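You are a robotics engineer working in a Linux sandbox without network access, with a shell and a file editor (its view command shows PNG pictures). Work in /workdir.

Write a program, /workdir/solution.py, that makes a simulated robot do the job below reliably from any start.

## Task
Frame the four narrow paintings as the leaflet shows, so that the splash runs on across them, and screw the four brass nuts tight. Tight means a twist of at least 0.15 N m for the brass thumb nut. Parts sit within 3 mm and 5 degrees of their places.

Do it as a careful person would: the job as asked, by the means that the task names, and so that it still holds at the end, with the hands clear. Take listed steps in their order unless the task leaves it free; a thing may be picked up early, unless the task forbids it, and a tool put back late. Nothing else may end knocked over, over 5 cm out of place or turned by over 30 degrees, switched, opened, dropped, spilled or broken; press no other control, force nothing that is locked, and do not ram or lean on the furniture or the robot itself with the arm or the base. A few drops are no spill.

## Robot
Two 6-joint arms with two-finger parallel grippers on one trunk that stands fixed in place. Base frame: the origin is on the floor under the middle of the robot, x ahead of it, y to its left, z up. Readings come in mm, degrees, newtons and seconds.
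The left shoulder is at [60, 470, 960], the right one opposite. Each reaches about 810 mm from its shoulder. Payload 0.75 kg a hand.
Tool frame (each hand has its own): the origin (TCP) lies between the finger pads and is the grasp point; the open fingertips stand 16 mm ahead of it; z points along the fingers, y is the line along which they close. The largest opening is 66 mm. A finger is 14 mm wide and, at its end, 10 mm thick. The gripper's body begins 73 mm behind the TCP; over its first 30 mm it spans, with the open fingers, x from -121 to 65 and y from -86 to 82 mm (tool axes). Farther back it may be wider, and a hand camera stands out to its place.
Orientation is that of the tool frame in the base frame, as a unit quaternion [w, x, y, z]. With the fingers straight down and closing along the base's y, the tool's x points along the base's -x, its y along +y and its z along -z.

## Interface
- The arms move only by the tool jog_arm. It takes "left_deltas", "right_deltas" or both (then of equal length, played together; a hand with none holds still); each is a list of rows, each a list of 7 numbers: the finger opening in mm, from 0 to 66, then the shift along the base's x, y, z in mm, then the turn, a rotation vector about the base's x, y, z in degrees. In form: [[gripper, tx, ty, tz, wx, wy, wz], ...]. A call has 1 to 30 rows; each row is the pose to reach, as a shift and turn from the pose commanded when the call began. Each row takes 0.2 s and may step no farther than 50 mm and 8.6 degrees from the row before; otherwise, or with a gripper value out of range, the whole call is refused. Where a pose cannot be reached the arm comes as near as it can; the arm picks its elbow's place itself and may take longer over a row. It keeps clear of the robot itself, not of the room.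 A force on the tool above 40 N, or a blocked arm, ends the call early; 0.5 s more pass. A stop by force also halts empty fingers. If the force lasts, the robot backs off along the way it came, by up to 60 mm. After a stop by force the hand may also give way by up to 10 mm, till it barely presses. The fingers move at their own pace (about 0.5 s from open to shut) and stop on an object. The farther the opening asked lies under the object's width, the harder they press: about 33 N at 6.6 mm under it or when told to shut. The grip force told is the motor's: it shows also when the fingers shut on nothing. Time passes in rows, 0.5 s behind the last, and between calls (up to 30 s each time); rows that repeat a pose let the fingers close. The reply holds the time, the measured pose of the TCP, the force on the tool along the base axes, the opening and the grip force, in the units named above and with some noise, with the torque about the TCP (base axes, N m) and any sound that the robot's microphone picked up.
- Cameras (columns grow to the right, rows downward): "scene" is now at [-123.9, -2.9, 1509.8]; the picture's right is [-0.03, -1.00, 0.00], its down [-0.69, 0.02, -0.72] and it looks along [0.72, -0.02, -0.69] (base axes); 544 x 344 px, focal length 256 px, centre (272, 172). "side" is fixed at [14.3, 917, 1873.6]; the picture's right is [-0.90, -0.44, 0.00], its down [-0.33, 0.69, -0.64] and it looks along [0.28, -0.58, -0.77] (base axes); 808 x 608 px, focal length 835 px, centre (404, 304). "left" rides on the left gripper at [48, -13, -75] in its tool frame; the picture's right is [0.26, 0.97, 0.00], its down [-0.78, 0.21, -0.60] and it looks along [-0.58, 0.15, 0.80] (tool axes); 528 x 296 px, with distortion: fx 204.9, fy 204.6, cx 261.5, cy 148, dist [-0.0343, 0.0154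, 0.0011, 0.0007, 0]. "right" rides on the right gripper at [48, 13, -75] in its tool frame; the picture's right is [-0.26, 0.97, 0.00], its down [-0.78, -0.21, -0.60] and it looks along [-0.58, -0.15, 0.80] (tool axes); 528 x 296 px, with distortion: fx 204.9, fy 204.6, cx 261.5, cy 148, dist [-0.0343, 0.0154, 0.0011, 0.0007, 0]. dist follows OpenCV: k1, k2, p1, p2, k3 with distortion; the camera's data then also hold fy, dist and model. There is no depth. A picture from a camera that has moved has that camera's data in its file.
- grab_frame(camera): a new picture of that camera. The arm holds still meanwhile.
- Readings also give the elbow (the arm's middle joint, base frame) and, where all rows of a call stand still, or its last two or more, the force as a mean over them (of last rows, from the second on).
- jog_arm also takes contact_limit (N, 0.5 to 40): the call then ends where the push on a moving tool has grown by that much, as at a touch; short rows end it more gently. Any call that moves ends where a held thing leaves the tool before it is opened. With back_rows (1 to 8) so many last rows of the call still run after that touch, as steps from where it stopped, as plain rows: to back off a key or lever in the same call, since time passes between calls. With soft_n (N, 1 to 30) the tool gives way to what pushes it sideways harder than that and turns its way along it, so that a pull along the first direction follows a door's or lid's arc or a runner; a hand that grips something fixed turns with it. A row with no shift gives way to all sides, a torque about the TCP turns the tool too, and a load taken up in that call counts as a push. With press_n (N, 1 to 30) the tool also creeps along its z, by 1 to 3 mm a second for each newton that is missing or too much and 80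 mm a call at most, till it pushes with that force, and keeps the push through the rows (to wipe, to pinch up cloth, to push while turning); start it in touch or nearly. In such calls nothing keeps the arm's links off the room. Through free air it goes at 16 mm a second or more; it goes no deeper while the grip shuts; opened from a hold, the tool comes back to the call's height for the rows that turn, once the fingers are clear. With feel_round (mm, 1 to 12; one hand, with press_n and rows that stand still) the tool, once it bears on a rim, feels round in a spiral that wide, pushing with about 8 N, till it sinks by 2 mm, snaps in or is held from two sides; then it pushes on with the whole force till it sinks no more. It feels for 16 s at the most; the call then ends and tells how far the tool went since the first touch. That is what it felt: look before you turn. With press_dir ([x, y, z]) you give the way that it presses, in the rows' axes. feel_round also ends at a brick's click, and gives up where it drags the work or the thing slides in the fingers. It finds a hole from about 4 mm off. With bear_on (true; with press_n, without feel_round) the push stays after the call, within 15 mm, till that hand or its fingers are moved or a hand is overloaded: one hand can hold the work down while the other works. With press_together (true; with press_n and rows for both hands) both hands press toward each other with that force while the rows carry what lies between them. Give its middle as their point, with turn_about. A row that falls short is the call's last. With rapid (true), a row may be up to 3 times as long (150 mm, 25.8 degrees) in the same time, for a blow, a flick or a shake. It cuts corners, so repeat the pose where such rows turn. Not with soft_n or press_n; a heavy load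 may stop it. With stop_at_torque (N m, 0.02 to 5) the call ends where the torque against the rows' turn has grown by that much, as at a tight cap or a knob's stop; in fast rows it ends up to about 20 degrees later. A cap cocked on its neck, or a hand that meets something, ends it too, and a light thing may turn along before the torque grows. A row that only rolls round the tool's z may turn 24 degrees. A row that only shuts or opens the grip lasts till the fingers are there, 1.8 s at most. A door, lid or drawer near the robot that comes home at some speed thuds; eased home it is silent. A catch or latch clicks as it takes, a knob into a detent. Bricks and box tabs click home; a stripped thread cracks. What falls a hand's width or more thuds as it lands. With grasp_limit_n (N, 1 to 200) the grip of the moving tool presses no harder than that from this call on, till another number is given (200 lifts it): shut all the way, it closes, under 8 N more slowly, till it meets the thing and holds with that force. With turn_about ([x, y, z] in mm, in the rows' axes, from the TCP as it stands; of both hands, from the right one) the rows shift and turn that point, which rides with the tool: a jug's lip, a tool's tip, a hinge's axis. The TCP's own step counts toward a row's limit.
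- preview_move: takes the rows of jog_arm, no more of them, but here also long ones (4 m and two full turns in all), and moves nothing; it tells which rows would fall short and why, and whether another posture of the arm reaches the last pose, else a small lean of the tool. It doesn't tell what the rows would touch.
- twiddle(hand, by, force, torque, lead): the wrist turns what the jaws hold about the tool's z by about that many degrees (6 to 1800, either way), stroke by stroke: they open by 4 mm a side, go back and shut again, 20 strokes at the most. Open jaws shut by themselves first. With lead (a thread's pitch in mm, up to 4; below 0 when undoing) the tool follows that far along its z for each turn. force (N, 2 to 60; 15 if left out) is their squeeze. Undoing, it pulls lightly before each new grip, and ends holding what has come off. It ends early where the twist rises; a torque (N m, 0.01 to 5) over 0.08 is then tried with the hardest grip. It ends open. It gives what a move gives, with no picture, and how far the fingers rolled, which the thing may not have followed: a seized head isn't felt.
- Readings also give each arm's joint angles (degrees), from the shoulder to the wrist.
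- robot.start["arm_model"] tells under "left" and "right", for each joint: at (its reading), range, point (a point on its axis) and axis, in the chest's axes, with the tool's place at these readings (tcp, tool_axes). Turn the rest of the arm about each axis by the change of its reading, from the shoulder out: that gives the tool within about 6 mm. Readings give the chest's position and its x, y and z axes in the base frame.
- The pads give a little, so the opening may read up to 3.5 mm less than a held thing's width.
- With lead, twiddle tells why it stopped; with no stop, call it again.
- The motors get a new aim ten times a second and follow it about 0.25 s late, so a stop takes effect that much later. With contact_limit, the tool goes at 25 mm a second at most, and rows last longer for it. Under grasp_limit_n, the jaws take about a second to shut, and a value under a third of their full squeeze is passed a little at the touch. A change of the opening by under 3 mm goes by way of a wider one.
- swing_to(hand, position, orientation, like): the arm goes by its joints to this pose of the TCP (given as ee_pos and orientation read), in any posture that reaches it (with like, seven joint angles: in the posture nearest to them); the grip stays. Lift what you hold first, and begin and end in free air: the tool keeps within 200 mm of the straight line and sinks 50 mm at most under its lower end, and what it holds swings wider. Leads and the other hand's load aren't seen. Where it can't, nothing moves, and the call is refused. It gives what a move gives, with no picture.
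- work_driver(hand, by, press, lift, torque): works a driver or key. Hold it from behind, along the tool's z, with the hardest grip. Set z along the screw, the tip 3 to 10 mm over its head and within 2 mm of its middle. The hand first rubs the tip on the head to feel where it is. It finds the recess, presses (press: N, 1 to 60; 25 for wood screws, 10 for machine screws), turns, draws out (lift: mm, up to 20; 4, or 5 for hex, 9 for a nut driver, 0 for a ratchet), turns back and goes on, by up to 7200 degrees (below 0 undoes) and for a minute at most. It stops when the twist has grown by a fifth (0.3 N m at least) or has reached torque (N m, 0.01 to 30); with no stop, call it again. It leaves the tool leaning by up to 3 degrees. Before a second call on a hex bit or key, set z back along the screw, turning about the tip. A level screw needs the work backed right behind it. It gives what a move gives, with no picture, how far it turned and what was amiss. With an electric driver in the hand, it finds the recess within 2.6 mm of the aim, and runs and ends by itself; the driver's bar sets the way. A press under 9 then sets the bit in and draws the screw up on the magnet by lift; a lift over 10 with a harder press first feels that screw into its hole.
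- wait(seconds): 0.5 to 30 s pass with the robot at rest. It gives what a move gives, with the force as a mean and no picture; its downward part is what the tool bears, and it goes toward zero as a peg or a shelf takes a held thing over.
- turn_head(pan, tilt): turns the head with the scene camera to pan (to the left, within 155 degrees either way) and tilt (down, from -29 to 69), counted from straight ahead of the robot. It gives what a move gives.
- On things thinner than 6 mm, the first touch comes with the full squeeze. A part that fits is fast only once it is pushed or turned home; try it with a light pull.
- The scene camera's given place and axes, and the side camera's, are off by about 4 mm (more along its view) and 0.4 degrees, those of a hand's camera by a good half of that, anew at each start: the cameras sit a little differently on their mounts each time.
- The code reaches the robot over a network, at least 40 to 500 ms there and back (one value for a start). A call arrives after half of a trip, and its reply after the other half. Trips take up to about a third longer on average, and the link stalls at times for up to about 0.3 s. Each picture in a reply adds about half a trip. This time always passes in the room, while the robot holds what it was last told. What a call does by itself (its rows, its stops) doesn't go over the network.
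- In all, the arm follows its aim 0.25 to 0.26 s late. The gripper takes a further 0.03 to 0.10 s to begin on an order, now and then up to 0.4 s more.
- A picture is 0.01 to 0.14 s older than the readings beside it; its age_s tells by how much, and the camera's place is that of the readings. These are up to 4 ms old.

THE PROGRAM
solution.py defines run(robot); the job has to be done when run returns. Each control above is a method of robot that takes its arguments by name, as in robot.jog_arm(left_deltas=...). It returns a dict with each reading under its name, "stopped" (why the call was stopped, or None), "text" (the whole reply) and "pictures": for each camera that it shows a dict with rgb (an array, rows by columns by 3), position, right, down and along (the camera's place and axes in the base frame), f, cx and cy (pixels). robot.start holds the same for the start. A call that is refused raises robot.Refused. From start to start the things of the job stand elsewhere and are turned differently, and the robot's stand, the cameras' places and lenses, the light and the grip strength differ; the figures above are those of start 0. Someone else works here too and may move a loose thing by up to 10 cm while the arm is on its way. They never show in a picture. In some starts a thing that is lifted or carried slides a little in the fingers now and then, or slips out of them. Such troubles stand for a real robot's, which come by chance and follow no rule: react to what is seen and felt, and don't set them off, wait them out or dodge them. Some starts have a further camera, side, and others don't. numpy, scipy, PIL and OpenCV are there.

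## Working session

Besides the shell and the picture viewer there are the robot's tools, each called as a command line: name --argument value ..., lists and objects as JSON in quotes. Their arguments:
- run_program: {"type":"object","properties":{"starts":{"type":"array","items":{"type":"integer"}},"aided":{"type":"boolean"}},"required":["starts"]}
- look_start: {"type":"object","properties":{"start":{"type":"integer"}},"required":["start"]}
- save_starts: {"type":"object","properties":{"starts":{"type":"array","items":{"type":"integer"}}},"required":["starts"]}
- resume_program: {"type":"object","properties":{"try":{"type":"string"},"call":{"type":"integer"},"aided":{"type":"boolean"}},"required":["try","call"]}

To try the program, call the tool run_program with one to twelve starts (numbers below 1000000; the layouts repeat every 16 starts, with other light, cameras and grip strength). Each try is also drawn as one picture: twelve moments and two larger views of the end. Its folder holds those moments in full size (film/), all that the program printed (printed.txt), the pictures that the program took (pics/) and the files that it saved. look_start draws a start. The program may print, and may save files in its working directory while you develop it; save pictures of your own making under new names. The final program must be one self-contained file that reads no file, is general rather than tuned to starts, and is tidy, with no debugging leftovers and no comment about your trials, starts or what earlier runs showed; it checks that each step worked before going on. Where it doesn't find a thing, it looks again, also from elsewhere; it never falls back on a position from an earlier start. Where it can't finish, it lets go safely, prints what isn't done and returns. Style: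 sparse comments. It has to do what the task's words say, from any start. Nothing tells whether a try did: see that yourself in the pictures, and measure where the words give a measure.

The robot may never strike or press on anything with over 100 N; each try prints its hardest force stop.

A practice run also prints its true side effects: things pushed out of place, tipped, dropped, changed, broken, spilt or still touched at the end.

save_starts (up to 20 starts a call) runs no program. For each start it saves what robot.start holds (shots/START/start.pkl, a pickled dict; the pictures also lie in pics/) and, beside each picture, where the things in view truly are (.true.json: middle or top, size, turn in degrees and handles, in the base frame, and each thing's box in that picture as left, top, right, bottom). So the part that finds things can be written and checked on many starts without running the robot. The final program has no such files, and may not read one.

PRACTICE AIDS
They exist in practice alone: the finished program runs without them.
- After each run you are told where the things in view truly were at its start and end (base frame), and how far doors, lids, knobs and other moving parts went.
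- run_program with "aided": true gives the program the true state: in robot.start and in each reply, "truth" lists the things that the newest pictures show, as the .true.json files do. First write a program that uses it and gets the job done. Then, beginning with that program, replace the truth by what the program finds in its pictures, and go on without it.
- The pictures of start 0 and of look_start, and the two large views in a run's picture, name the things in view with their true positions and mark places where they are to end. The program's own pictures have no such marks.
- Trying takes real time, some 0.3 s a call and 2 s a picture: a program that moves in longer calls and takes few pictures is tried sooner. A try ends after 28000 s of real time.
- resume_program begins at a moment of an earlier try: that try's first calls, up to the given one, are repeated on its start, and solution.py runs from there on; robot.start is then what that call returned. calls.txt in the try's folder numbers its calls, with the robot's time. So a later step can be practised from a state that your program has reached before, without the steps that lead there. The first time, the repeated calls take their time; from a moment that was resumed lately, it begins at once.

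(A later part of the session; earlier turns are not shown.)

```bash
cd /workdir; cat dev/src/50_plan.py; sed -n 1,290p dev/src/60_job.py
```

```text
# ---------------------------------------------------------------- planning

# How deep the fingertips go, where along the part they may hold it, and by how much they may roll.
@dataclass
class Hold:
    """How a part may be held."""
    depth: float  # how deep the fingertips go
    offsets: tuple  # where along the part, the best place first
    roll: float  # by how much the fingers may be rolled against it
    turns: tuple  # turns of the part that leave it the same


HOLDS = {'block': Hold(11, (27, 0, -15), 12, (0, 180)), 'painting': Hold(12, (37, 15, -10), 10, (0,)),
         'long rail': Hold(12, (114,), 15, (0, 180)), 'short rail': Hold(12, (68,), 15, (0, 180)),
         'nut': Hold(13, (0,), 12, range(0, 360, 15)), 'upturned nut': Hold(13, (0,), 12, range(0, 360, 15)),
         'fallen nut': Hold(17, (0,), 24, (0,))}
PITCHES = (0, 10, 20, 28, 35, 42, -10, -20, -28)


@functools.cache
def grasps(kind):
    """Poses of the tool in the part's frame, and their costs."""
    hold, tools, costs = HOLDS[kind], [], []
    for yaw, offset, pitch in itertools.product((0,) if kind == 'nut' or len(hold.turns) == 2 else (0, 180), hold.offsets, PITCHES):
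        tip = SHAPES[kind].height - hold.depth + 5 * abs(np.sin(np.radians(pitch)))
        middle = 0 if kind == 'nut' and not pitch else 3.6
        tools.append(flat(0, 0, tip, yaw) @ DOWN @ pose((offset, 0, 0), (0, -pitch, 0)) @ pose((-middle, 0, -15.7)))
        costs.append(abs(offset - hold.offsets[0]) / 30)
    return np.array(tools), np.array(costs)


def rolled(kind, roll):
    """The pose in which a part ends, in its own frame, when rolled fingers shut on it."""
    if kind == 'fallen nut':
        middle, rise = SHAPES[kind].height / 2, 0
    else:
        middle = SHAPES[kind].height - HOLDS[kind].depth / 2
        rise = SHAPES[kind].width / 2 * abs(np.sin(np.radians(roll)))
    return pose((0, 0, middle + rise), (roll, 0, 0)) @ pose((0, 0, -middle))


def hand_points(opening):
    """Points on the fingers and on the gripper's body, in the tool's frame."""
    fingers = [(3.6 + a * (5 + 0.23 * d), side * (opening / 2 + b * max(8, 1 + 0.41 * d)), 15.7 - d)
               for d in (0, 8, 18, 30, 45, 60) for a in (-1, 1) for b in (0, 1) for side in (-1, 1)]
    body = [(x, side * y, -73) for x, y in ((-121, 25), (-35, 86), (35, 86), (65, 25), (75, 0)) for side in (-1, 1)]
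    return np.array(fingers + body)


@dataclass
class Move:
    """One part to be carried: the grasp, and the part's poses as it is taken and as it is left."""
    part: Part
    arm: Arm
    grasp: np.ndarray
    turn: float
    roll: float
    goal: np.ndarray
    cost: float
    final: bool = False
    origin: tuple = None

    @property
    def taking(self):
        """The tool's pose on the part where that lies now."""
        return self.part.pose @ flat(0, 0, 0, self.turn) @ rolled(self.part.kind, self.roll) @ self.grasp


def lookout(arm, part, tool):
    """A pose, turned like the tool's, with the hand's camera above the part's near end."""
    T = flat(*part.pose[:3, 3], yaw_of(tool @ DOWN)) @ DOWN
    T = T @ pose((max(part.shape.length / 2 - 15, 25), 0, -part.shape.height))
    leans = (leaning(arm, T, lean) @ pose((0, 0, -105)) for lean in range(0, 31, 5))
    return arm.within_reach(min(leans, key=lambda T: max(arm.stretch(T), REACH - 5)))


class Planner:
    """Finds the way of one part to its seat: directly, or by a place where it is taken anew."""

    def __init__(self, arms, bench, board, part, solids):
        self.arms, self.bench, self.board, self.part, self.kind = arms, bench, board, part, part.kind
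        self.solids = solids

    def room(self, tools, opening):
        """The least distance of the hand from anything else, for each of the tool poses."""
        points = np.einsum('nij,pj->npi', tools[:, :3, :3], hand_points(opening)) + tools[:, None, :3, 3]
        points = points.reshape(-1, 3)
        room = np.minimum(points[:, 2] - self.bench.height(points) + 3, self.bench.from_leaflet(points) - 15)
        for shape, T in self.solids:
            near = np.linalg.norm(points - T[:3, 3], axis=1) < np.hypot(shape.length, shape.width) / 2 + 40
            room[near] = np.minimum(room[near], distance_to(shape.boxes, apply(inv(T), points[near])))
        return room.reshape(len(tools), -1).min(1)

    def efforts(self, arm, T, taking):
        """For each grasp the least cost of having the part at T, and the turn and roll for that."""
        hold = HOLDS[self.kind]
        rolls = hold.roll * np.array([0, 0.5, -0.5, 1, -1] if taking else [0])
        ways = np.array(list(itertools.product(hold.turns if tilt_of(T) < 45 else (0,), rolls)))
        poses = np.array([T @ flat(0, 0, 0, turn) @ rolled(self.kind, roll) @ grasps(self.kind)[0] for turn, roll in ways])
        pitch, roll = (np.degrees(np.arcsin(np.clip(-poses[..., 2, n], -1, 1))) for n in (0, 1))
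        costs = ((1.5 if self.kind == 'nut' else 0.5) * ((pitch / 20) ** 2 + (pitch / 35) ** 8) + abs(roll) / 10
                 + abs(ways[:, 1:]) / 4 + 6 * ramp(arm.stretch(poses), 555, REACH) ** 2 + (arm.joints(poses)[..., 5] / 170) ** 2)
        able = arm.reaches(poses) & (arm.stretch(poses) < REACH - 2) & (pitch > -31) & (pitch < 46) & (poses[..., 2, 2] < 0)
        costs[~able] = np.inf
        if able.any():
            room = self.room(poses[able], SHAPES[self.kind].width + 4)
            costs[able] += np.where(room > 0.5, 2 * ramp(room, 8 if taking else 6, 0), np.inf)
        return costs.min(0), ways[costs.argmin(0)]

    def carry(self, arm, start, goal, final):
        """The cheapest move from the start's efforts to the goal, or None."""
        tools, costs = grasps(self.kind)
        (taking, ways), (leaving, turns) = start, self.efforts(arm, goal, False)
        costs = costs + taking + leaving
        best = costs.argmin()
        if np.isfinite(costs[best]):
            return Move(self.part, arm, tools[best], *ways[best], goal @ flat(0, 0, 0, turns[best, 0]), costs[best], final)

    def direct(self, start, seat):
        moves = [self.carry(arm, self.efforts(arm, start, True), seat, True) for arm in self.arms]
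        return min(filter(None, moves), key=lambda move: move.cost, default=None)

    def resting(self, T):
        """T at the height at which the part would lie firmly there, or None."""
        plan = plan_points(self.kind)
        points = apply(T, plan)
        ground, inside = self.bench.height(points), self.bench.inside_mat(points)
        near, under = np.where(inside > -5, MAT_TOP, ground) * 1.0, np.where(inside > 4, ground, TABLE_TOP) * 1.0
        for shape, X in self.solids:
            for box in shape.boxes:
                outside = distance_to(box[None, :, :2], apply(inv(X), points)[:, :2])
                near[outside < 8] = np.maximum(near[outside < 8], X[2, 3] + box[1, 2])
                under[outside < -2] = np.maximum(under[outside < -2], X[2, 3] + box[1, 2])
        bearing = plan[under > near.max() - 1.5, :2] / (SHAPES[self.kind].length, SHAPES[self.kind].width)
        if all((bearing * corner > 0.2).all(1).any() for corner in itertools.product((-1, 1), repeat=2)):
            return flat(*T[:2, 3], near.max(), yaw_of(T))

    def stages(self):
        """Places on the board that both arms reach, the nearest first."""
        yaws = {'nut': [0], 'painting': [0, 90, 180, 270]}.get(self.kind, [0, 90])
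        places = [self.board @ flat(x, y, 0, yaw) for x, y, yaw in grid(span(75, 15), span(130, 6.5), yaws)]
        return sorted(places, key=lambda T: max(np.linalg.norm((T[:3, 3] - arm.shoulder)[:2]) for arm in self.arms))

    def by_stage(self, seat, places):
        starts = [(arm, self.efforts(arm, self.part.pose, True)) for arm in self.arms]
        starts = [(arm, start) for arm, start in starts if np.isfinite(start[0]).any()]
        found = []
        for T in itertools.islice(filter(lambda T: T is not None, map(self.resting, places)), 40 * bool(starts)):
            moves = [move for arm, start in starts if (move := self.carry(arm, start, T, False))]
            onward = moves and self.direct(T, seat)
            if onward:
                found.append(min(moves, key=lambda move: move.cost))
                found[-1].cost += onward.cost + 8
            if len(found) == 6:
                break
        return min(found, key=lambda move: move.cost, default=None)

    def tipping(self):
        """The move that tips a fallen or upturned nut onto its next side on the mat, or at least brings it near."""
        places = self.bench.ground(self.bench.mat + [[60], [-60]], 20)
        for shape, T in self.solids:
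            places = places[distance_to(shape.boxes, apply(inv(T), places)) > 60]
        moves, middle = [], SHAPES[self.kind].height / 2
        for arm in self.arms:
            start = self.efforts(arm, self.part.pose, True)
            handy = sorted(places, key=lambda p: np.linalg.norm(p[:2] - (380, 330 * arm.sign)))[:2]
            for place, yaw, (tip, cost) in itertools.product(handy, range(0, 360, 30), ((70, 0), (58, 12), (0, 40))):
                goal = flat(*place, yaw) @ pose((0, 0, middle), (0, -tip, 0)) @ pose((0, 0, -middle))
                goal = raised(goal, place[2] - apply(goal, SHAPES[self.kind].pieces[0])[:, 2].min())
                if np.isfinite(start[0]).any() and (move := self.carry(arm, start, goal, False)):
                    move.cost += cost
                    moves.append(move)
        return min(moves, key=lambda move: move.cost, default=None)


# ---------------------------------------------------------------- the job

PAINTING_SEAT, RAIL_TOP = 9, PLATE + 24
STEPS = ([('block', flat(0, y, PLATE), None) for y in ROWS]
         + [('painting', flat(0, ROWS[k], PAINTING_SEAT), k) for k in (3, 2, 1, 0)]
         + [('long rail', flat(x, 0, PLATE, 90), None) for x in (-97, 97)]
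         + [('short rail', flat(0, y, PLATE), None) for y in (144.5, -144.5)]
         + [('nut', flat(x, y, RAIL_TOP), None) for x, y in STUDS])
STUD_TIP, NUT_ON_STUD, STROKE = 9, 6, 326
ASIDE = [(0, 0), (0, 0), (2, 0), (-2, 0), (0, 2), (0, -2)]
NUT_GRASP = flat(0, 0, 5 + 15.7) @ DOWN


@dataclass
class Joint:
    """How a part goes onto its pegs, block or studs."""
    entry: float  # how far above its seat it first meets them
    reach: float  # from its middle to where it meets them
    lead: float  # how much lower the near end goes in
    home: float  # how far above its seat it may be let go
    slack: float  # and how much more where it sticks

    @property
    def ends(self):
        return np.array([(-self.reach, 0, 0), (self.reach, 0, 0)])


JOINTS = {'block': Joint(11, 40, 0, 2.5, 1.5), 'painting': Joint(12, 65, 0, 3, 1.5),
          'long rail': Joint(33, 144.5, 11, 3, 5), 'short rail': Joint(21, 97, 11, 3, 5)}


class Job:
    def __init__(self, robot):
        self.robot = robot
        self.arms = [Arm(robot, side) for side in ('left', 'right')]
        self.board = None
        self.bench = Bench(flat(450, 0, 0))
        self.parts = []
        self.tints = {}
        self.move = None

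    # ------------------------------------------------------------ looking

    def sorted_colours(self, view, camera):
        seen = view.mat_tint(self.bench.ground(self.bench.mat))
        self.tints[camera] = max(self.tints.get(camera, (1, (0.14, 0.17))), seen, key=lambda t: t[0])
        view.sort_colours(self.tints[camera][1], self.bench.ground(self.bench.area))
        return view

    def look(self, arm, margin=4):
        return self.sorted_colours(arm.look(margin), arm.side)

    def overview(self):
        for arm in self.arms:
            self.park(arm)
        return self.sorted_colours(View(self.robot.grab_frame(camera='scene')['pictures']['scene']), 'scene')

    def find_board(self, view):
        places = grid(np.arange(300, 620, 15), span(300, 15), [MAT_TOP], np.arange(-90, 90, 10))
        best = places[rate(view, 'board', places, 18).argmax()]
        place, score = climb(functools.partial(rate, view, 'board', margin=7), best, [(6, 4), (3, 2), (1.5, 1)])
        found = fit(view, [(BOARD, np.eye(4))], flat(*place), [5, 5, 0.1, 0.01, 0.01, 2], (2, 2))
        if score < 0.5 or found.match < 0.4:
            raise Trouble('the backboard was not found')
        return levelled(found.pose)

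    def calibrate(self, arm):
        calibration, count = Calibration(arm, self.board), 0
        arm.move(flat(400, 430 * arm.sign, 900, -60 * arm.sign) @ DOWN)
        calibration.add_fingers(self.look(arm, margin=None))
        for yaw, lean, distance in SIGHTINGS:
            target = apply(self.board, (0, 40 * arm.sign, 0))
            T = sighting(arm, target, yaw * arm.sign, (lean[0] * arm.sign, lean[1]), distance)
            if arm.reaches(T):
                arm.move(T)
                count += calibration.add_board(self.look(arm), first=not count)
        if count < 4 or calibration.spread > 2:
            raise Trouble(f'the {arm.side} arm could not be calibrated')
        arm.move(arm.rest)

    def prepare(self):
        for arm in self.arms:
            arm.swing(arm.rest)
        self.robot.turn_head(pan=0, tilt=50)
        self.board = self.find_board(self.overview())
        self.bench = Bench(self.board)
        for arm in self.arms:
            self.calibrate(arm)

    def survey(self):
        """Finds the parts roughly; those that do not show count as lost."""
        view = self.overview()
        self.parts = [Part(kind, T) for kind, T in self.bench.detect(view, self.board)]
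        for kind, count in COUNTS.items():
            self.parts += [Part(kind, self.board, 'lost') for _ in range(count - sum(p.kind == kind for p in self.parts))]
        paintings = [part for part in self.parts if part.kind == 'painting']
        misfits = [panel_misfit(view, part.pose) * (part.state == 'loose') for part in paintings]
        order = min(itertools.permutations(range(4)), key=lambda order: sum(m[k].min() for m, k in zip(misfits, order)))
        for part, misfit, panel in zip(paintings, misfits, order):
            part.panel, part.pose = panel, part.pose @ flat(0, 0, 0, 180 * misfit[panel].argmin())

    def others(self, part):
        return [other for other in self.parts if other is not part and other.state != 'lost']

    def solids(self, part):
        return [(BOARD, self.board)] + [(other.shape, other.pose) for other in self.others(part)]

    def shift_board(self, T):
        for part in self.parts:
            if part.state in ('staged', 'mounted'):
                part.pose = T @ inv(self.board) @ part.pose
        self.board = T

    def fit_frame(self, view, guess, doubt):
        members = [(BOARD, np.eye(4))] + [(p.on_board, inv(self.board) @ p.pose) for p in self.parts if p.state == 'mounted']
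        hiding = [(p.shape, p.pose) for p in self.others(None) if p.state != 'mounted']
        return fit(view, members, guess, [doubt, doubt, 1, 0.25, 0.25, 0.3 * doubt], (6, 4, 2, 2), hiding)

    def track_board(self, view, least=0.7):
        """Fits the board with all that is mounted on it; gives its pose as this view has it."""
        offsets = sorted(grid(span(6, 6), span(6, 6), span(2, 2)), key=np.linalg.norm)
        found = best_fit(self.fit_frame(view, self.board @ flat(x, y, 0, yaw), 2) for x, y, yaw in offsets)
        if found.match < least:
            raise Trouble('the frame is not where it was')
        self.shift_board(flat(*found.pose[:2, 3], MAT_TOP, yaw_of(found.pose)))
        return found.pose

    def candidates(self, part, view, area, wary=True):
        """Places that look like the part, leaving out known parts that look alike."""
        alike = part.shape.colours[:1] + ('canvas',) * (wary and part.name == 'nut')
        known = [apply(other.pose, np.vstack(other.shape.pieces)) for other in self.others(part)
                 if other.shape.colours[0] in alike and part.panel is None]
        offers = self.bench.candidates(view.without(known, 1), part.name, area, part.panel, self.solids(part))
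        return [T for score, T in offers if score > (0.3 if part.panel is None else 0.55)]

    def locate(self, part, view):
        """Finds the part in a hand's picture, near where it was thought to be."""
        if part.state == 'staged' and part.name != 'nut' and self.confirm(part, view, least=0.8):
            return True
        for radius in (25, 120):
            for T in self.candidates(part, view, part.pose[:2, 3] + [[-radius], [radius]], wary=radius > 25)[:3]:
                if self.confirm(part, view, self.bench.lies(view, part.name, T, self.solids(part))):
                    return True
        return False

    def confirm(self, part, view, guesses=None, least=0.6):
        """Fits the part's edges, starting from each guess (kind, pose); tells whether it is there."""
        solids = self.solids(part)
        guesses = guesses or (self.bench.lies(view, 'nut', part.pose, solids) if part.name == 'nut' else [(part.kind, part.pose)])
        for loosely in (False, True):
            found = best_fit(best_fit((self.bench.refine(view, kind, T @ pose((x, y, 0)), solids, loosely) for kind, T in guesses), 1)
                             for x, y in ((0, 0), (-6, 0), (6, 0), (0, -4), (0, 4)))
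            if found.match > 0.72:
                break
        middle = apply(found.pose, [(0, 0, SHAPES[found.kind].height / 2)])
        note('seen', found.kind, middle[0].round(), 'y%.0f t%.0f m%.2f e%.2f' % (yaw_of(found.pose), tilt_of(found.pose), found.match, found.ends))
        if (found.match < least or found.ends < 0.5 or found.seen < 30
                or any(distance_to(o.shape.boxes, apply(inv(o.pose), middle))[0] < 0 and o.name == part.name for o in self.others(part))):
            return False
        if part.name == 'nut':
            self.tell_nut(part, view, found, middle[0])
        else:
            part.kind, part.pose = found.kind, found.pose
        return True

    def tell_nut(self, nut, view, found, middle):
        """Takes a nut's pose from the fit, and which way round it lies from the end that shows."""
        T = flat(*middle, yaw_of(found.pose))
        axis = found.pose[:3, 0 if found.kind == 'fallen nut' else 2]
        facing = axis @ unit(view.eye - middle)
        face = moved(found.pose @ pose(turn=(0, 90 * (found.kind == 'fallen nut'), 0)), middle + 8 * np.sign(facing) * axis - found.pose[:3, 3])
        hollow = hollowness(view, face) > 0.25
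        note('face %.2f %.2f' % (facing, hollowness(view, face)))
        if found.kind == 'fallen nut':
            backward = hollow == (facing > 0) if abs(facing) > 0.3 else T[:3, 0] @ nut.pose[:3, 0] < 0
            nut.kind, T = found.kind, T @ flat(0, 0, 0, 180 * backward)
        else:
            nut.kind = 'upturned nut' if hollow else 'nut'
        nut.pose = raised(T, -nut.shape.height / 2)

    def inspect(self, part, move=None):
        """Looks at the part from close by; it is lost if it is not there."""
        arm = move.arm if move else self.arms[int(part.pose[1, 3] < 0)]
        toward = unit(part.pose[:3, 3] - arm.shoulder) @ part.pose[:3, 0]
        arm.grip = 66
        self.travel(arm, lookout(arm, part, move.taking if move else levelled(part.pose) @ flat(0, 0, 0, 180 * (toward < 0)) @ DOWN))
        view = self.look(arm)
        if not self.locate(part, view):
            part.state = 'lost'
            return False
        for other in self.others(part):
            if other.state == 'loose' and other.name != 'nut' and apart(part.kind, part.pose, other.kind, other.pose) < 30:
                self.confirm(other, view, least=0.75)
        return True

    def wide_views(self, near):
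        """Pictures of the bench from the head, and then from the hands, beginning near the given point."""
        yield self.overview()
        targets = apply(self.bench.origin, grid((-40, 130, 290), (-480, -160, 160, 480), [MAT_TOP]))
        for target in sorted(targets, key=lambda target: np.linalg.norm(target - near)):
            arm = self.arms[int(target[1] < 0)]
            arm.grip = 66
            self.travel(arm, sighting(arm, target, 0, (0, 0), 330))
            yield self.look(arm)

    def search(self, part):
        """Looks for a lost part from afar, and from close by wherever something looks like it."""
        tried = []
        for view in self.wide_views(part.pose[:3, 3]):
            view.cover([self.bench.leaflet] * bool(view.eye[2] > 1300), 0)
            for wary in (True, False)[:1 + (part.name == 'nut')]:
                for T in self.candidates(part, view, self.bench.area, wary)[:2]:
                    if all(np.linalg.norm(T[:2, 3] - place) > 20 for place in tried):
                        tried.append(T[:2, 3])
                        part.kind, part.pose = part.name, T
                        note('try', part.kind, T[:3, 3].round())
                        if self.inspect(part):
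                            part.state = 'staged'
                            return
        raise Trouble(f'a {part.name} was not found')

    def find_held(self, move, view):
        """Corrects the grasp by what the hand's camera sees of the held part."""
        part, arm = move.part, move.arm
        if arm.opening < part.shape.width - 5:
            raise Trouble(f'a {part.name} slipped from the fingers')
        pinch = pose(apply(move.grasp, (3.6, 0, 10)))
        guess, sigma = arm.tool @ inv(move.grasp) @ pinch, [3, 0.3, 2, 1, 3, 0.5]
        slides = [(0, 0, 0), (-5, 0, 0), (5, 0, 0), (0, -5, 0), (0, 0, 4), (0, 0, -4), (-10, 0, 0), (10, 0, 0),
                  (-17, 0, 0), (17, 0, 0)]
        found = best_fit(fit(view, [(part.shape, inv(pinch))], guess @ pose((x, 0, z), (0, pitch, 0)), sigma, (10, 6, 4, 2, 2))
                         for x, z, pitch in slides)
        if found.match > 0.6:
            move.grasp = pinch @ inv(found.pose) @ arm.tool
        part.pose = arm.tool @ inv(move.grasp)

    def check_seat(self, arm, part):
        """Looks whether the part lies where it was put; if it seems not to, looks again from elsewhere."""
        nut = part.kind == 'nut'
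        sigma = [1.2, 1.2, 3, 0.5, 0.5, 0.01] if nut else [1.2, 1.2, 0.8, 0.4, 0.3, 0.6]
        above = lookout(arm, part, arm.tool)
        for T in (above, arm.within_reach(raised(above @ pose((-25, 0, 0), (0, 0, np.sign(arm.q[5]) * arm.sign * 40)), 25))):
            self.travel(arm, T)
            view, seat = self.look(arm), inv(self.board) @ part.pose
            goal = self.track_board(view) @ seat
            found = fit(view, [(part.on_board, np.eye(4))], goal, sigma, (4, 2, 2), self.solids(part))
            note('put', gap(goal, found.pose).round(1), 'm%.2f' % found.match)
            if found.match > (0.5 if nut else 0.78) and np.linalg.norm(gap(goal, found.pose)[:2]) < 3.5:
                return True
        return False

    # ------------------------------------------------------------ moving

    def travel(self, arm, goal):
        """Up, across above everything, and down to the goal."""
        for other in self.arms:
            if other is not arm and goal is not arm.rest:
                self.park(other)
        top = max(apply(T, np.vstack(shape.pieces))[:, 2].max() for shape, T in self.solids(self.move and self.move.part))
        top += 25 * any(part.state == 'lost' and not self.move for part in self.parts)
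        height = top + 14 + (self.move.grasp[2, 3] if self.move else 25)
        ends = [raised(T, max(0, height - T[2, 3])) for T in (arm.tool, goal)]
        limit = self.bench.origin[0, 3] + 170
        across = np.linalg.norm((ends[0] - ends[1])[:2, 3]) > 60
        inside = [moved(T, (limit - T[0, 3], 0, 0)) for T in ends if across and T[0, 3] > limit + 30]
        stops = [arm.within_reach(T) for T in (ends[0], *inside, ends[1])] + [goal]
        stops = [B for A, B in zip([arm.tool] + stops, stops) if not np.allclose(A, B, atol=1e-3)]
        if stops:
            arm.move(*stops)

    def park(self, arm):
        if np.linalg.norm((arm.tool - arm.rest)[:3, 3]) > 30:
            self.travel(arm, arm.rest)

    def planner(self, part):
        return Planner(self.arms, self.bench, self.board, part, self.solids(part))

    def plan(self, parts, seat, seen=()):
        """The best move of any of the parts, or None; those that were seen from close by are preferred."""
        seat, parts = self.board @ seat, sorted(parts, key=lambda part: part not in seen)
        upright = [self.planner(part) for part in parts if part.kind == part.name]
        moves = [move for p in upright if not self.aslant(p.part) and (move := p.direct(p.part.pose, seat))]
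        if not moves or min(move.cost for move in moves) > 11:
            moves += itertools.islice(filter(None, (p.by_stage(seat, p.stages()) for p in upright)), 1)
        moves = moves or [move for part in parts if part.kind != part.name and (move := self.planner(part).tipping())]
        return min(moves, key=lambda move: move.cost - 2 * (move.part in seen), default=None)

    def aslant(self, part):
        """A nut on the mat's edge has to be set down and taken anew."""
        return part.kind == 'nut' and -11 < self.bench.inside_mat([part.pose[:3, 3]])[0] < 4
```

```bash
cd /workdir; sed -n 290,580p dev/src/60_job.py; cat dev/hooks.py dev/p_a.py dev/ck.sh
```

```text
        return part.kind == 'nut' and -11 < self.bench.inside_mat([part.pose[:3, 3]])[0] < 4

    def choose(self, parts, seat):
        """Looks at the parts from close by, till the best move is that of a part which was seen so."""
        seen = []
        while not (move := self.plan(parts, seat, seen)) or move.part not in seen:
            if len(seen) == len(parts):
                raise Trouble(f'no {parts[0].name} can be reached')
            seen.append(move.part if move else next(part for part in parts if part not in seen))
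            if not self.inspect(seen[-1], move):
                raise Trouble(f'a {parts[0].name} is not where it was')
        return move

    def fetch(self, parts, seat):
        """Picks up one of the parts."""
        for _ in range(3):
            move = self.choose(parts, seat)
            arm, part, planner = move.arm, move.part, self.planner(move.part)
            openings = [min(66, part.shape.width + extra) for extra in (18, 13, 8, 5)]
            arm.grip = max(openings, key=lambda opening: min(planner.room(move.taking[None], opening)[0], 2.5))
            self.travel(arm, raised(move.taking, 32))
            kind, before = part.kind, part.pose
            if self.confirm(part, self.look(arm)) and part.kind == kind and np.linalg.norm(gap(before, part.pose)[3:]) < 12:
                break
            parts = [part]
        else:
            raise Trouble(f'a {part.name} could not be made out')
        arm.move(raised(move.taking, 20), move.taking)
        for lower in (2, 4):
            if (arm.tool - move.taking)[2, 3] > 2.2:
                arm.move(raised(move.taking, -lower))
        arm.set_grip(0)
        slip = gap(move.taking, arm.tool)
        note('grip %.1f' % arm.opening, slip[:3].round(1))
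        if not -4.5 < arm.opening - part.shape.width < 1.5 or (arm.tool - move.taking)[2, 3] > 5:
            raise Trouble(f'a {part.name} was not gripped well')
        move.grasp = move.grasp @ pose(slip[:3] * (1, 0, 1), slip[3:] * (0, 1, 0))
        move.origin = (part.state, arm.tool @ inv(move.grasp))
        part.state, part.turns, self.move = 'held', 0, move

    def release(self, arm):
        self.move = None
        arm.set_grip(min(66, max(arm.grip, arm.opening + 5)))
        arm.move(arm.within_reach(raised(arm.tool, 21)))
        arm.grip = 66

    def hover(self, move, seat, height):
        """Takes the held part over the seat and looks; gives the picture and the board's pose in it."""
        self.travel(move.arm, move.arm.within_reach(raised(self.board @ seat, height) @ move.grasp))
        view = self.look(move.arm)
        self.find_held(move, view)
        return view, self.track_board(view) if plan_distance('board', np.eye(4), seat[None, :3, 3])[0] < 0 else self.board

    def put(self, move):
        """Sets the held part on its seat or stage and lets go; tells whether it lies on its seat."""
        arm, part = move.arm, move.part
        seat = inv(self.board) @ move.goal
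        if not move.final:
            goal = self.hover(move, seat, 30)[1] @ seat
            arm.move(raised(goal, 4) @ move.grasp)
            arm.move(raised(goal, -2) @ move.grasp, step=8)
        elif part.kind == 'nut':
            self.hang(move, seat)
            seat = raised(seat, NUT_ON_STUD)
        else:
            self.insert(move, seat)
        part.pose, part.state = self.board @ seat, 'staged'
        if tilt_of(part.pose) > 45:
            part.kind, part.pose = 'nut' if part.kind == 'fallen nut' else 'fallen nut', levelled(part.pose)
        self.release(arm)
        return move.final and self.check_seat(arm, part)

    def insert(self, move, seat):
        """Lowers the held part step by step, near end first; where it sticks, the wrist feels about."""
        arm, part, joint = move.arm, move.part, JOINTS[move.part.kind]
        board = self.hover(move, seat, joint.entry + 30)[1]

        def at(heights, aside=(0, 0)):
            pitch = np.degrees((heights[0] - heights[1]) / (2 * joint.reach))
            return board @ seat @ pose((*aside, np.mean(heights)), (0, pitch, 0)) @ move.grasp

        def watch():
            """The ends of the part, from their places in the seat."""
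            nonlocal board
            view = self.look(arm)
            self.find_held(move, view)
            found = best_fit((self.fit_frame(view, board @ pose((x, y, 0)), 1)
                              for x, y in ((0, 0), (4, 0), (-4, 0), (0, 4), (0, -4))), 0.75, 0)
            board = found.pose if found.match > 0.75 else board
            self.shift_board(flat(*board[:2, 3], MAT_TOP, yaw_of(board)))
            E = apply(inv(board @ seat) @ part.pose, joint.ends) - joint.ends
            note('>', ' '.join('%.1f' % v for v in (*E[0], *E[1, 1:])), 'm%.2f' % found.match)
            return apply(inv(board @ seat) @ part.pose, joint.ends) - joint.ends

        tilt = np.array([0, joint.lead])
        for _ in range(3):
            arm.move(at(joint.entry + 4 + tilt))
            if abs(watch()[:, :2]).max() < 3.5:
                break
        heights, stuck = joint.entry + 3 + tilt, 0
        arm.settle(at(heights), apply(inv(move.grasp), joint.ends[:1]), 0.7)
        for _ in range(20):
            seeking = heights[0] > joint.entry - 3.5
            if stuck:
                high = (heights > heights.max() - 3) | seeking
                start = min(heights[0], joint.entry + 1) + 2.5 + tilt if seeking else heights + 2.5 * high
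                goal, aside = np.minimum(start - 7.5 * high, heights), np.array(ASIDE[stuck - 1]) * seeking
                on_stud = not seeking and heights[1] > joint.entry - 3.5
                arm.move(at(start, aside))
                arm.feel(at(start, aside), at(goal, aside), 0.5 if on_stud and joint.lead else 2,
                         0 if seeking and joint.lead else min(1, 45 * (1 + stuck * on_stud) / joint.reach))
            else:
                goal = heights[0] - 10 + tilt if seeking else np.minimum(heights, max(heights.max() - 11, -2))
                goal = np.maximum(goal, joint.home - 5)
                arm.move(at(goal), step=4)
            note('w' if stuck else 'd')
            heights = watch()[:, 2]
            if heights.max() < joint.home + joint.slack * min(stuck, 1):
                return
            lag = heights - goal
            stuck = stuck + 1 if (lag[0] if seeking else lag.max()) > 3 + (not stuck) else 0
            if stuck > len(ASIDE):
                break
        raise Trouble(f'a {part.kind} does not go in')

    # ------------------------------------------------------------ the nuts

    def hang(self, move, seat):
        """Sets the held nut on its stud, which it shows by sinking lower than beside the stud's middle."""
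        arm = move.arm
        at = lambda height, aside=0: raised(goal, height) @ move.grasp @ pose((0, aside, 0))
        height = lambda: (inv(goal) @ arm.tool @ inv(move.grasp))[2, 3]
        for attempt in range(4):
            view, board = self.hover(move, seat, 50 + 8 * attempt)
            stud = find_stud(view, board @ seat)
            goal = board @ seat if stud is None else stud
            note('stud', 'none' if stud is None else gap(board @ seat, goal)[:2].round(1))
            arm.move(at(STUD_TIP + 6, 6))
            arm.move(at(STUD_TIP - 7, 6), step=4)
            rim, ray = height(), view.eye - goal[:3, 3]
            goal = moved(goal, np.clip(rim - STUD_TIP, -4, 4) * ray / ray[2] * (1, 1, 0))
            arm.move(at(rim + 4, 6), at(rim + 4))
            arm.settle(at(rim + 3), apply(inv(move.grasp), np.zeros((1, 3))), 0.6)
            arm.move(at(rim - 7), step=4)
            note('rim %.1f down %.1f' % (rim, rim - height()))
            if height() > rim - 1.8:
                arm.move(at(rim + 1.5))
                arm.feel(at(rim + 1.5), at(rim - 7), 2, 0)
                note('felt %.1f' % (rim - height()))
            if rim - 6 < height() <= rim - 1.8:
                return
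        raise Trouble('a nut does not go onto its stud')

    def plumb(self, seat):
        """The arm for turning the nut at this seat, and how far it is from reaching it with ease."""
        lack = lambda arm: arm.stretch(self.board @ seat @ NUT_GRASP) - 576
        arm = min(self.arms, key=lack)
        return arm, lack(arm)

    def bring_in_reach(self, seat):
        """Pushes the frame round from the other side till the seat is in reach from straight above."""
        if self.plumb(seat)[1] < 0:
            return
        side = -np.sign(seat[1, 3])
        arm = self.arms[int(side < 0)]
        at = lambda out: self.board @ flat(80, side * (162 + out), 28, -90 * side) @ DOWN
        arm.grip = 4
        self.travel(arm, raised(at(12), 45))
        self.track_board(self.look(arm))
        arm.move(at(12))
        for _ in range(10):
            depth = min(self.plumb(seat)[1] + 2, 7)
            arm.move(at(-depth - 6), step=4)
            self.shift_board(self.board @ flat(0, -0.65 * depth * side, 0, -0.25 * depth * side))
            self.track_board(self.look(arm))
            note('pushed', self.board[:2, 3].round(), '%.1f lack %.1f' % (yaw_of(self.board), self.plumb(seat)[1]))
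            if self.plumb(seat)[1] < -2:
                break
        arm.move(at(8), raised(at(8), 40))
        if self.plumb(seat)[1] > 8:
            raise Trouble('a stud is out of reach')

    def screw(self, nut, seat):
        """Turns the nut down in long strokes, till a slow turn meets more than the twist that is asked for."""
        arm = self.plumb(seat)[0]
        back = STROKE / 2 * arm.sign
        grasp = NUT_GRASP @ flat(0, 0, 0, arm.sign * (arm.joints(self.board @ seat @ NUT_GRASP)[5] - back))
        arm.grip = 40
        self.travel(arm, raised(self.board @ seat, 45) @ grasp)
        tool = self.track_board(self.look(arm)) @ seat @ grasp

        def turn(to, step, twist):
            """One stroke; tells whether the twist ended it."""
            arm.roll(back, 23, openings=(29, 0))
            if abs(arm.opening - 20) > 2.5:
                raise Trouble('a nut was not gripped well')
            free = arm.roll(to, step, stop_at_torque=twist)
            nut.turns += abs(arm.q[5] - back) / 360
            return not free

        def spin():
            return any(turn(-back, 20, 0.1) for _ in range(9))

        def test(twist):
            return turn(back - 40 * arm.sign, 2, twist)

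        def astride(action, *args):
            arm.move(raised(tool, 20), tool)
            arm.settle(tool, np.zeros((1, 3)), 0.7)
            resisted = action(*args)
            self.release(arm)
            arm.swing(raised(arm.tool, 5))
            arm.grip = 40
            return resisted

        for twist in (0.22, 0.19, 0.17):
            if astride(spin) and nut.turns > 4 and astride(test, twist):
                nut.pose = self.board @ seat
                return
        raise Trouble('a nut did not get tight')

    # ------------------------------------------------------------ step by step

    def recover(self, part, seat):
        """Finds a lost part; one that slipped over its seat may have fallen into it."""
        if np.linalg.norm((part.pose - self.board @ seat)[:2, 3]) < 15 and part.kind == part.name:
            part.pose, part.state = raised(self.board @ seat, NUT_ON_STUD * (part.kind == 'nut')), 'staged'
            seated = self.check_seat(self.arms[int(part.pose[1, 3] < 0)], part)
            part.state = 'mounted' if seated else 'lost'
        if part.state == 'lost':
            self.search(part)

    def place(self, kind, seat, panel):
        """Brings a part to the seat, unless one is there."""
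        parts = [part for part in self.parts if (part.name, part.panel) == (kind, panel)]
        for _ in range(7):
            for part in parts:
                if part.state == 'lost':
                    self.recover(part, seat)
                if part.state == 'mounted' and np.linalg.norm((part.pose - self.board @ seat)[:2, 3]) < 9:
                    return part
            self.fetch([p for p in parts if p.state == 'staged'] or [p for p in parts if p.state == 'loose'], seat)
            move = self.move
            if self.put(move):
                move.part.state = 'mounted'
        raise Trouble(f'a {kind} does not stay in its place')

    def mount(self, kind, seat, panel):
        if kind != 'nut':
            return self.place(kind, seat, panel)
        self.bring_in_reach(seat)
        nut = self.place(kind, seat, panel)
        try:
            self.screw(nut, seat)
        except Trouble:
            arm = self.plumb(seat)[0]
            self.release(arm)
            if not self.check_seat(arm, nut):
                nut.state = 'lost'
            raise

    def let_go(self):
        """Lays a held part back where it was taken, and takes the hands away."""
        move = self.move
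        if move and move.arm.opening > move.part.shape.width - 5:
            state, T = move.origin
            self.travel(move.arm, raised(T, 5) @ move.grasp)
            move.arm.move(raised(T, -2) @ move.grasp, step=8)
            move.part.pose, move.part.state = T, state
        elif move:
            move.part.state = 'lost'
        for arm in self.arms:
            if np.linalg.norm((arm.tool - arm.rest)[:3, 3]) > 30:
                self.release(arm)
                self.park(arm)
                arm.swing(arm.rest)

    def do(self, step):
        for attempts_left in reversed(range(6)):
            try:
                return self.mount(*step)
            except (Trouble, self.robot.Refused) as trouble:
                note('TROUBLE', trouble)
                self.let_go()
                if not attempts_left:
                    raise
# ======== dev hooks (not part of the final program)
import pickle, time, traceback
np.set_printoptions(precision=2, suppress=True, linewidth=200)
LOG = []
def note(*a):
    with open('notes.txt', 'a') as f: print('[%d %.0f]' % (SPY.n, SPY.t), *a, file=f)
class Spy:
    def __init__(s, robot): s.robot, s.start, s.Refused, s.n, s.t, s.truth, s.pic = robot, robot.start, robot.Refused, 0, 0, {}, None
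    def __getattr__(s, name):
        def call(**kw):
            r = getattr(s.robot, name)(**kw); s.n += 1; s.t = r.get('time', s.t)
            if name == 'grab_frame': s.pic = r['pictures'][kw['camera']]; s.truth = r.get('truth')
            else: LOG.append((s.n, name, kw, {k: v for k, v in r.items() if k not in ('pictures', 'truth')}))
            if r.get('stopped') and 'torque grew' not in r['stopped'] or 'out of reach' in r.get('text', ''): note('STOP', name, r.get('stopped') or r['text'][:150].replace('\n', ' '))
            return r
        return call
def wrap(owner, name, after):
    old = owner[name] if isinstance(owner, dict) else getattr(owner, name)
    def new(*a, **k):
        r = old(*a, **k); after(r, *a, **k); return r
    owner.__setitem__(name, new) if isinstance(owner, dict) else setattr(owner, name, new)
VIEWS = []
def keep(view, job, arm=None, margin=4):
    view.n = SPY.n
    VIEWS.append(dict(n=SPY.n, pic={k: v for k, v in SPY.pic.items() if k != 'rgb'}, camera=view.camera.copy(), truth=SPY.truth, side=arm and arm.side,
                      tool=arm and arm.tool, opening=arm and arm.opening, q=arm and arm.q, mat=job.bench.mat, tint=job.tints[arm.side if arm else 'scene'][1], board=job.board, tag=getattr(job, 'tag', None),
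                      parts=[(p.kind, p.pose.copy(), p.state) for p in getattr(job, 'parts', [])]))
wrap(Job, 'look', keep); wrap(Job, 'overview', keep)
FITS = []
QUIET = [0]
def keepfit(r, view, members, guess, sigma, radii=None, others=()):
    names = {id(v): k for k, v in SHAPES.items()}
    FITS.append(dict(n=SPY.n, members=[(names.get(id(s), 'tip'), p) for s, p in members], guess=guess, sigma=sigma, radii=radii, pose=r.pose, camera=view.camera.copy(),
                     others=[(names.get(id(s), 'tip'), p) for s, p in others], match=r.match, seen=r.seen))
    note('  fit', names.get(id(members[0][0]), 'tip'), 'm %.2f e %.2f n %d' % (r.match, r.ends, r.seen), 'd', gap(guess, r.pose).round(1), 'sd', (np.diag(np.linalg.inv(r.information + np.diag(1 / np.square(sigma)))) ** .5).round(1))
wrap(globals(), 'fit', keepfit)
wrap(Job, 'calibrate', lambda r, job, arm: note('cal', arm.side, arm.error))
wrap(Calibration, 'add', lambda r, c, t: note('  spread %.2f' % c.spread))
MOVES = []
wrap(Arm, 'move', lambda r, arm, *p, **k: MOVES.append(dict(n=SPY.n, side=arm.side, goal=p[-1], got=arm.tool, want=arm.joints(p[-1]), q=arm.q)))
def desc(m):
    G = m.grasp; tip = apply(G, [(3.6, 0, 15.7)])[0]
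    return '%s %s%s p%d o%d r%d c%.0f at %s' % (m.part.kind, m.arm.side, '' if m.final else '>(%d,%d,%d,%d)' % (*m.goal[:3, 3], yaw_of(m.goal)), round(tilt_of(G)), abs(tip[0]), m.roll, m.cost, m.part.pose[:3, 3].round())
wrap(Job, 'plan', lambda m, *a: note('plan', desc(m) if m else 'NONE'))
def truth_line(arm):
    T = SPY.grab_frame(camera=arm.side).get('truth'); T = T['things'] if isinstance(T, dict) else T or []
    near = sorted((t for t in T if 'nut' in t['name']), key=lambda t: np.linalg.norm(np.array(t['centre']) - arm.tool[:3, 3]))[:1]
    VIEWS.append(dict(n=SPY.n, pic={k: v for k, v in SPY.pic.items() if k != 'rgb'}, camera=arm.camera_at(arm.q, arm.error), truth=SPY.truth, side=arm.side, tool=arm.tool, opening=arm.opening, q=arm.q, mat=VIEWS[-1]['mat'], tint=VIEWS[-1]['tint'], board=None, parts=[]))
    return ' '.join('%s y%d t%d' % (np.array(t['centre']).astype(int), t['yaw'], t['tilt']) for t in near + [t for t in T if 'board' in t['name']])
def rolled_note(r, arm, angle, step, **k):
    tq = arm.reply[arm.side + '_wrist_torque']; F = arm.reply[arm.side + '_contact_force']
    if 'stop_at_torque' in k: note('roll', k['stop_at_torque'], 'free' if r else 'STOPPED', 'j6 %.0f op %.1f tq %.2f F' % (arm.q[5], arm.opening, tq[2]), np.round(F), arm.tool[:3, 3].round(1), truth_line(arm) if 'stop_at_torque' in k and not r else '')
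wrap(Arm, 'roll', rolled_note)
def save(job, name):
    robot, job.robot = job.robot, None
    for a in job.arms: a.robot = None
    state = dict(job.__dict__, arms=[dict(a.__dict__, reply=None) for a in job.arms], parts=[p.__dict__ for p in job.parts], bench=job.bench.origin)
    pickle.dump(state, open('ck_%s.pkl' % name, 'wb')); note('CHECKPOINT', name, 'call', SPY.n)
    job.robot = robot
    for a in job.arms: a.robot = robot
def restore(robot, file):
    job = Job(robot); state = pickle.load(open(file, 'rb'))
    for a, d in zip(job.arms, state.pop('arms')): a.__dict__.update(d); a.robot = robot
    job.parts = [Part(**d) for d in state.pop('parts')]
    job.__dict__.update(state); job.robot = robot
    job.bench = Bench(job.bench)
    return job
def dev_run(robot, body):
    global SPY
    SPY = Spy(robot); t = time.time()
    try: body(SPY)
    except Exception: note(traceback.format_exc()); print(traceback.format_exc()[-80:])
    finally:
        pickle.dump(dict(log=LOG, views=VIEWS, fits=FITS, moves=MOVES), open('log.pkl', 'wb'))
        print('calls', SPY.n, 'sim %.0f real %.0f' % (SPY.t, time.time() - t))
import os
CK = eval(open('/workdir/dev/ck.txt').read())
def body(robot):
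    if CK: job = restore(robot, '/workdir/runs/%s/ck_%d.pkl' % CK[:2])
    else: job = Job(robot); job.prepare(); job.survey(); save(job, 0)
    for n, step in list(enumerate(STEPS))[CK[1] if CK else 0:CK[2] if CK else 16]:
        job.do(step); save(job, n + 1)
    for arm in job.arms: job.park(arm)
    job.overview()
def run(robot): dev_run(robot, body)
#!/bin/bash
# ck.sh body.py run from to : dev build that restores that checkpoint
cd /workdir; dev/build.sh $1 >/dev/null
if [ -n "$2" ]; then python - "$@" <<'P'
import sys,base64
s=open('solution.py').read(); _,_,run,a,b=sys.argv
s=s.replace("eval(open('/workdir/dev/ck.txt').read())",repr((run,int(a),int(b))))
s=s.replace("pickle.load(open(file, 'rb'))","pickle.loads(__import__('base64').b64decode(%r))"%base64.b64encode(open('runs/%s/ck_%s.pkl'%(run,a),'rb').read()))
open('solution.py','w').write(s)
P
grep "CHECKPOINT $3 " runs/$2/notes.txt; head -3 runs/$2/calls.txt | cut -c1-100
else sed -i "s|eval(open('/workdir/dev/ck.txt').read())|None|" solution.py; fi
```

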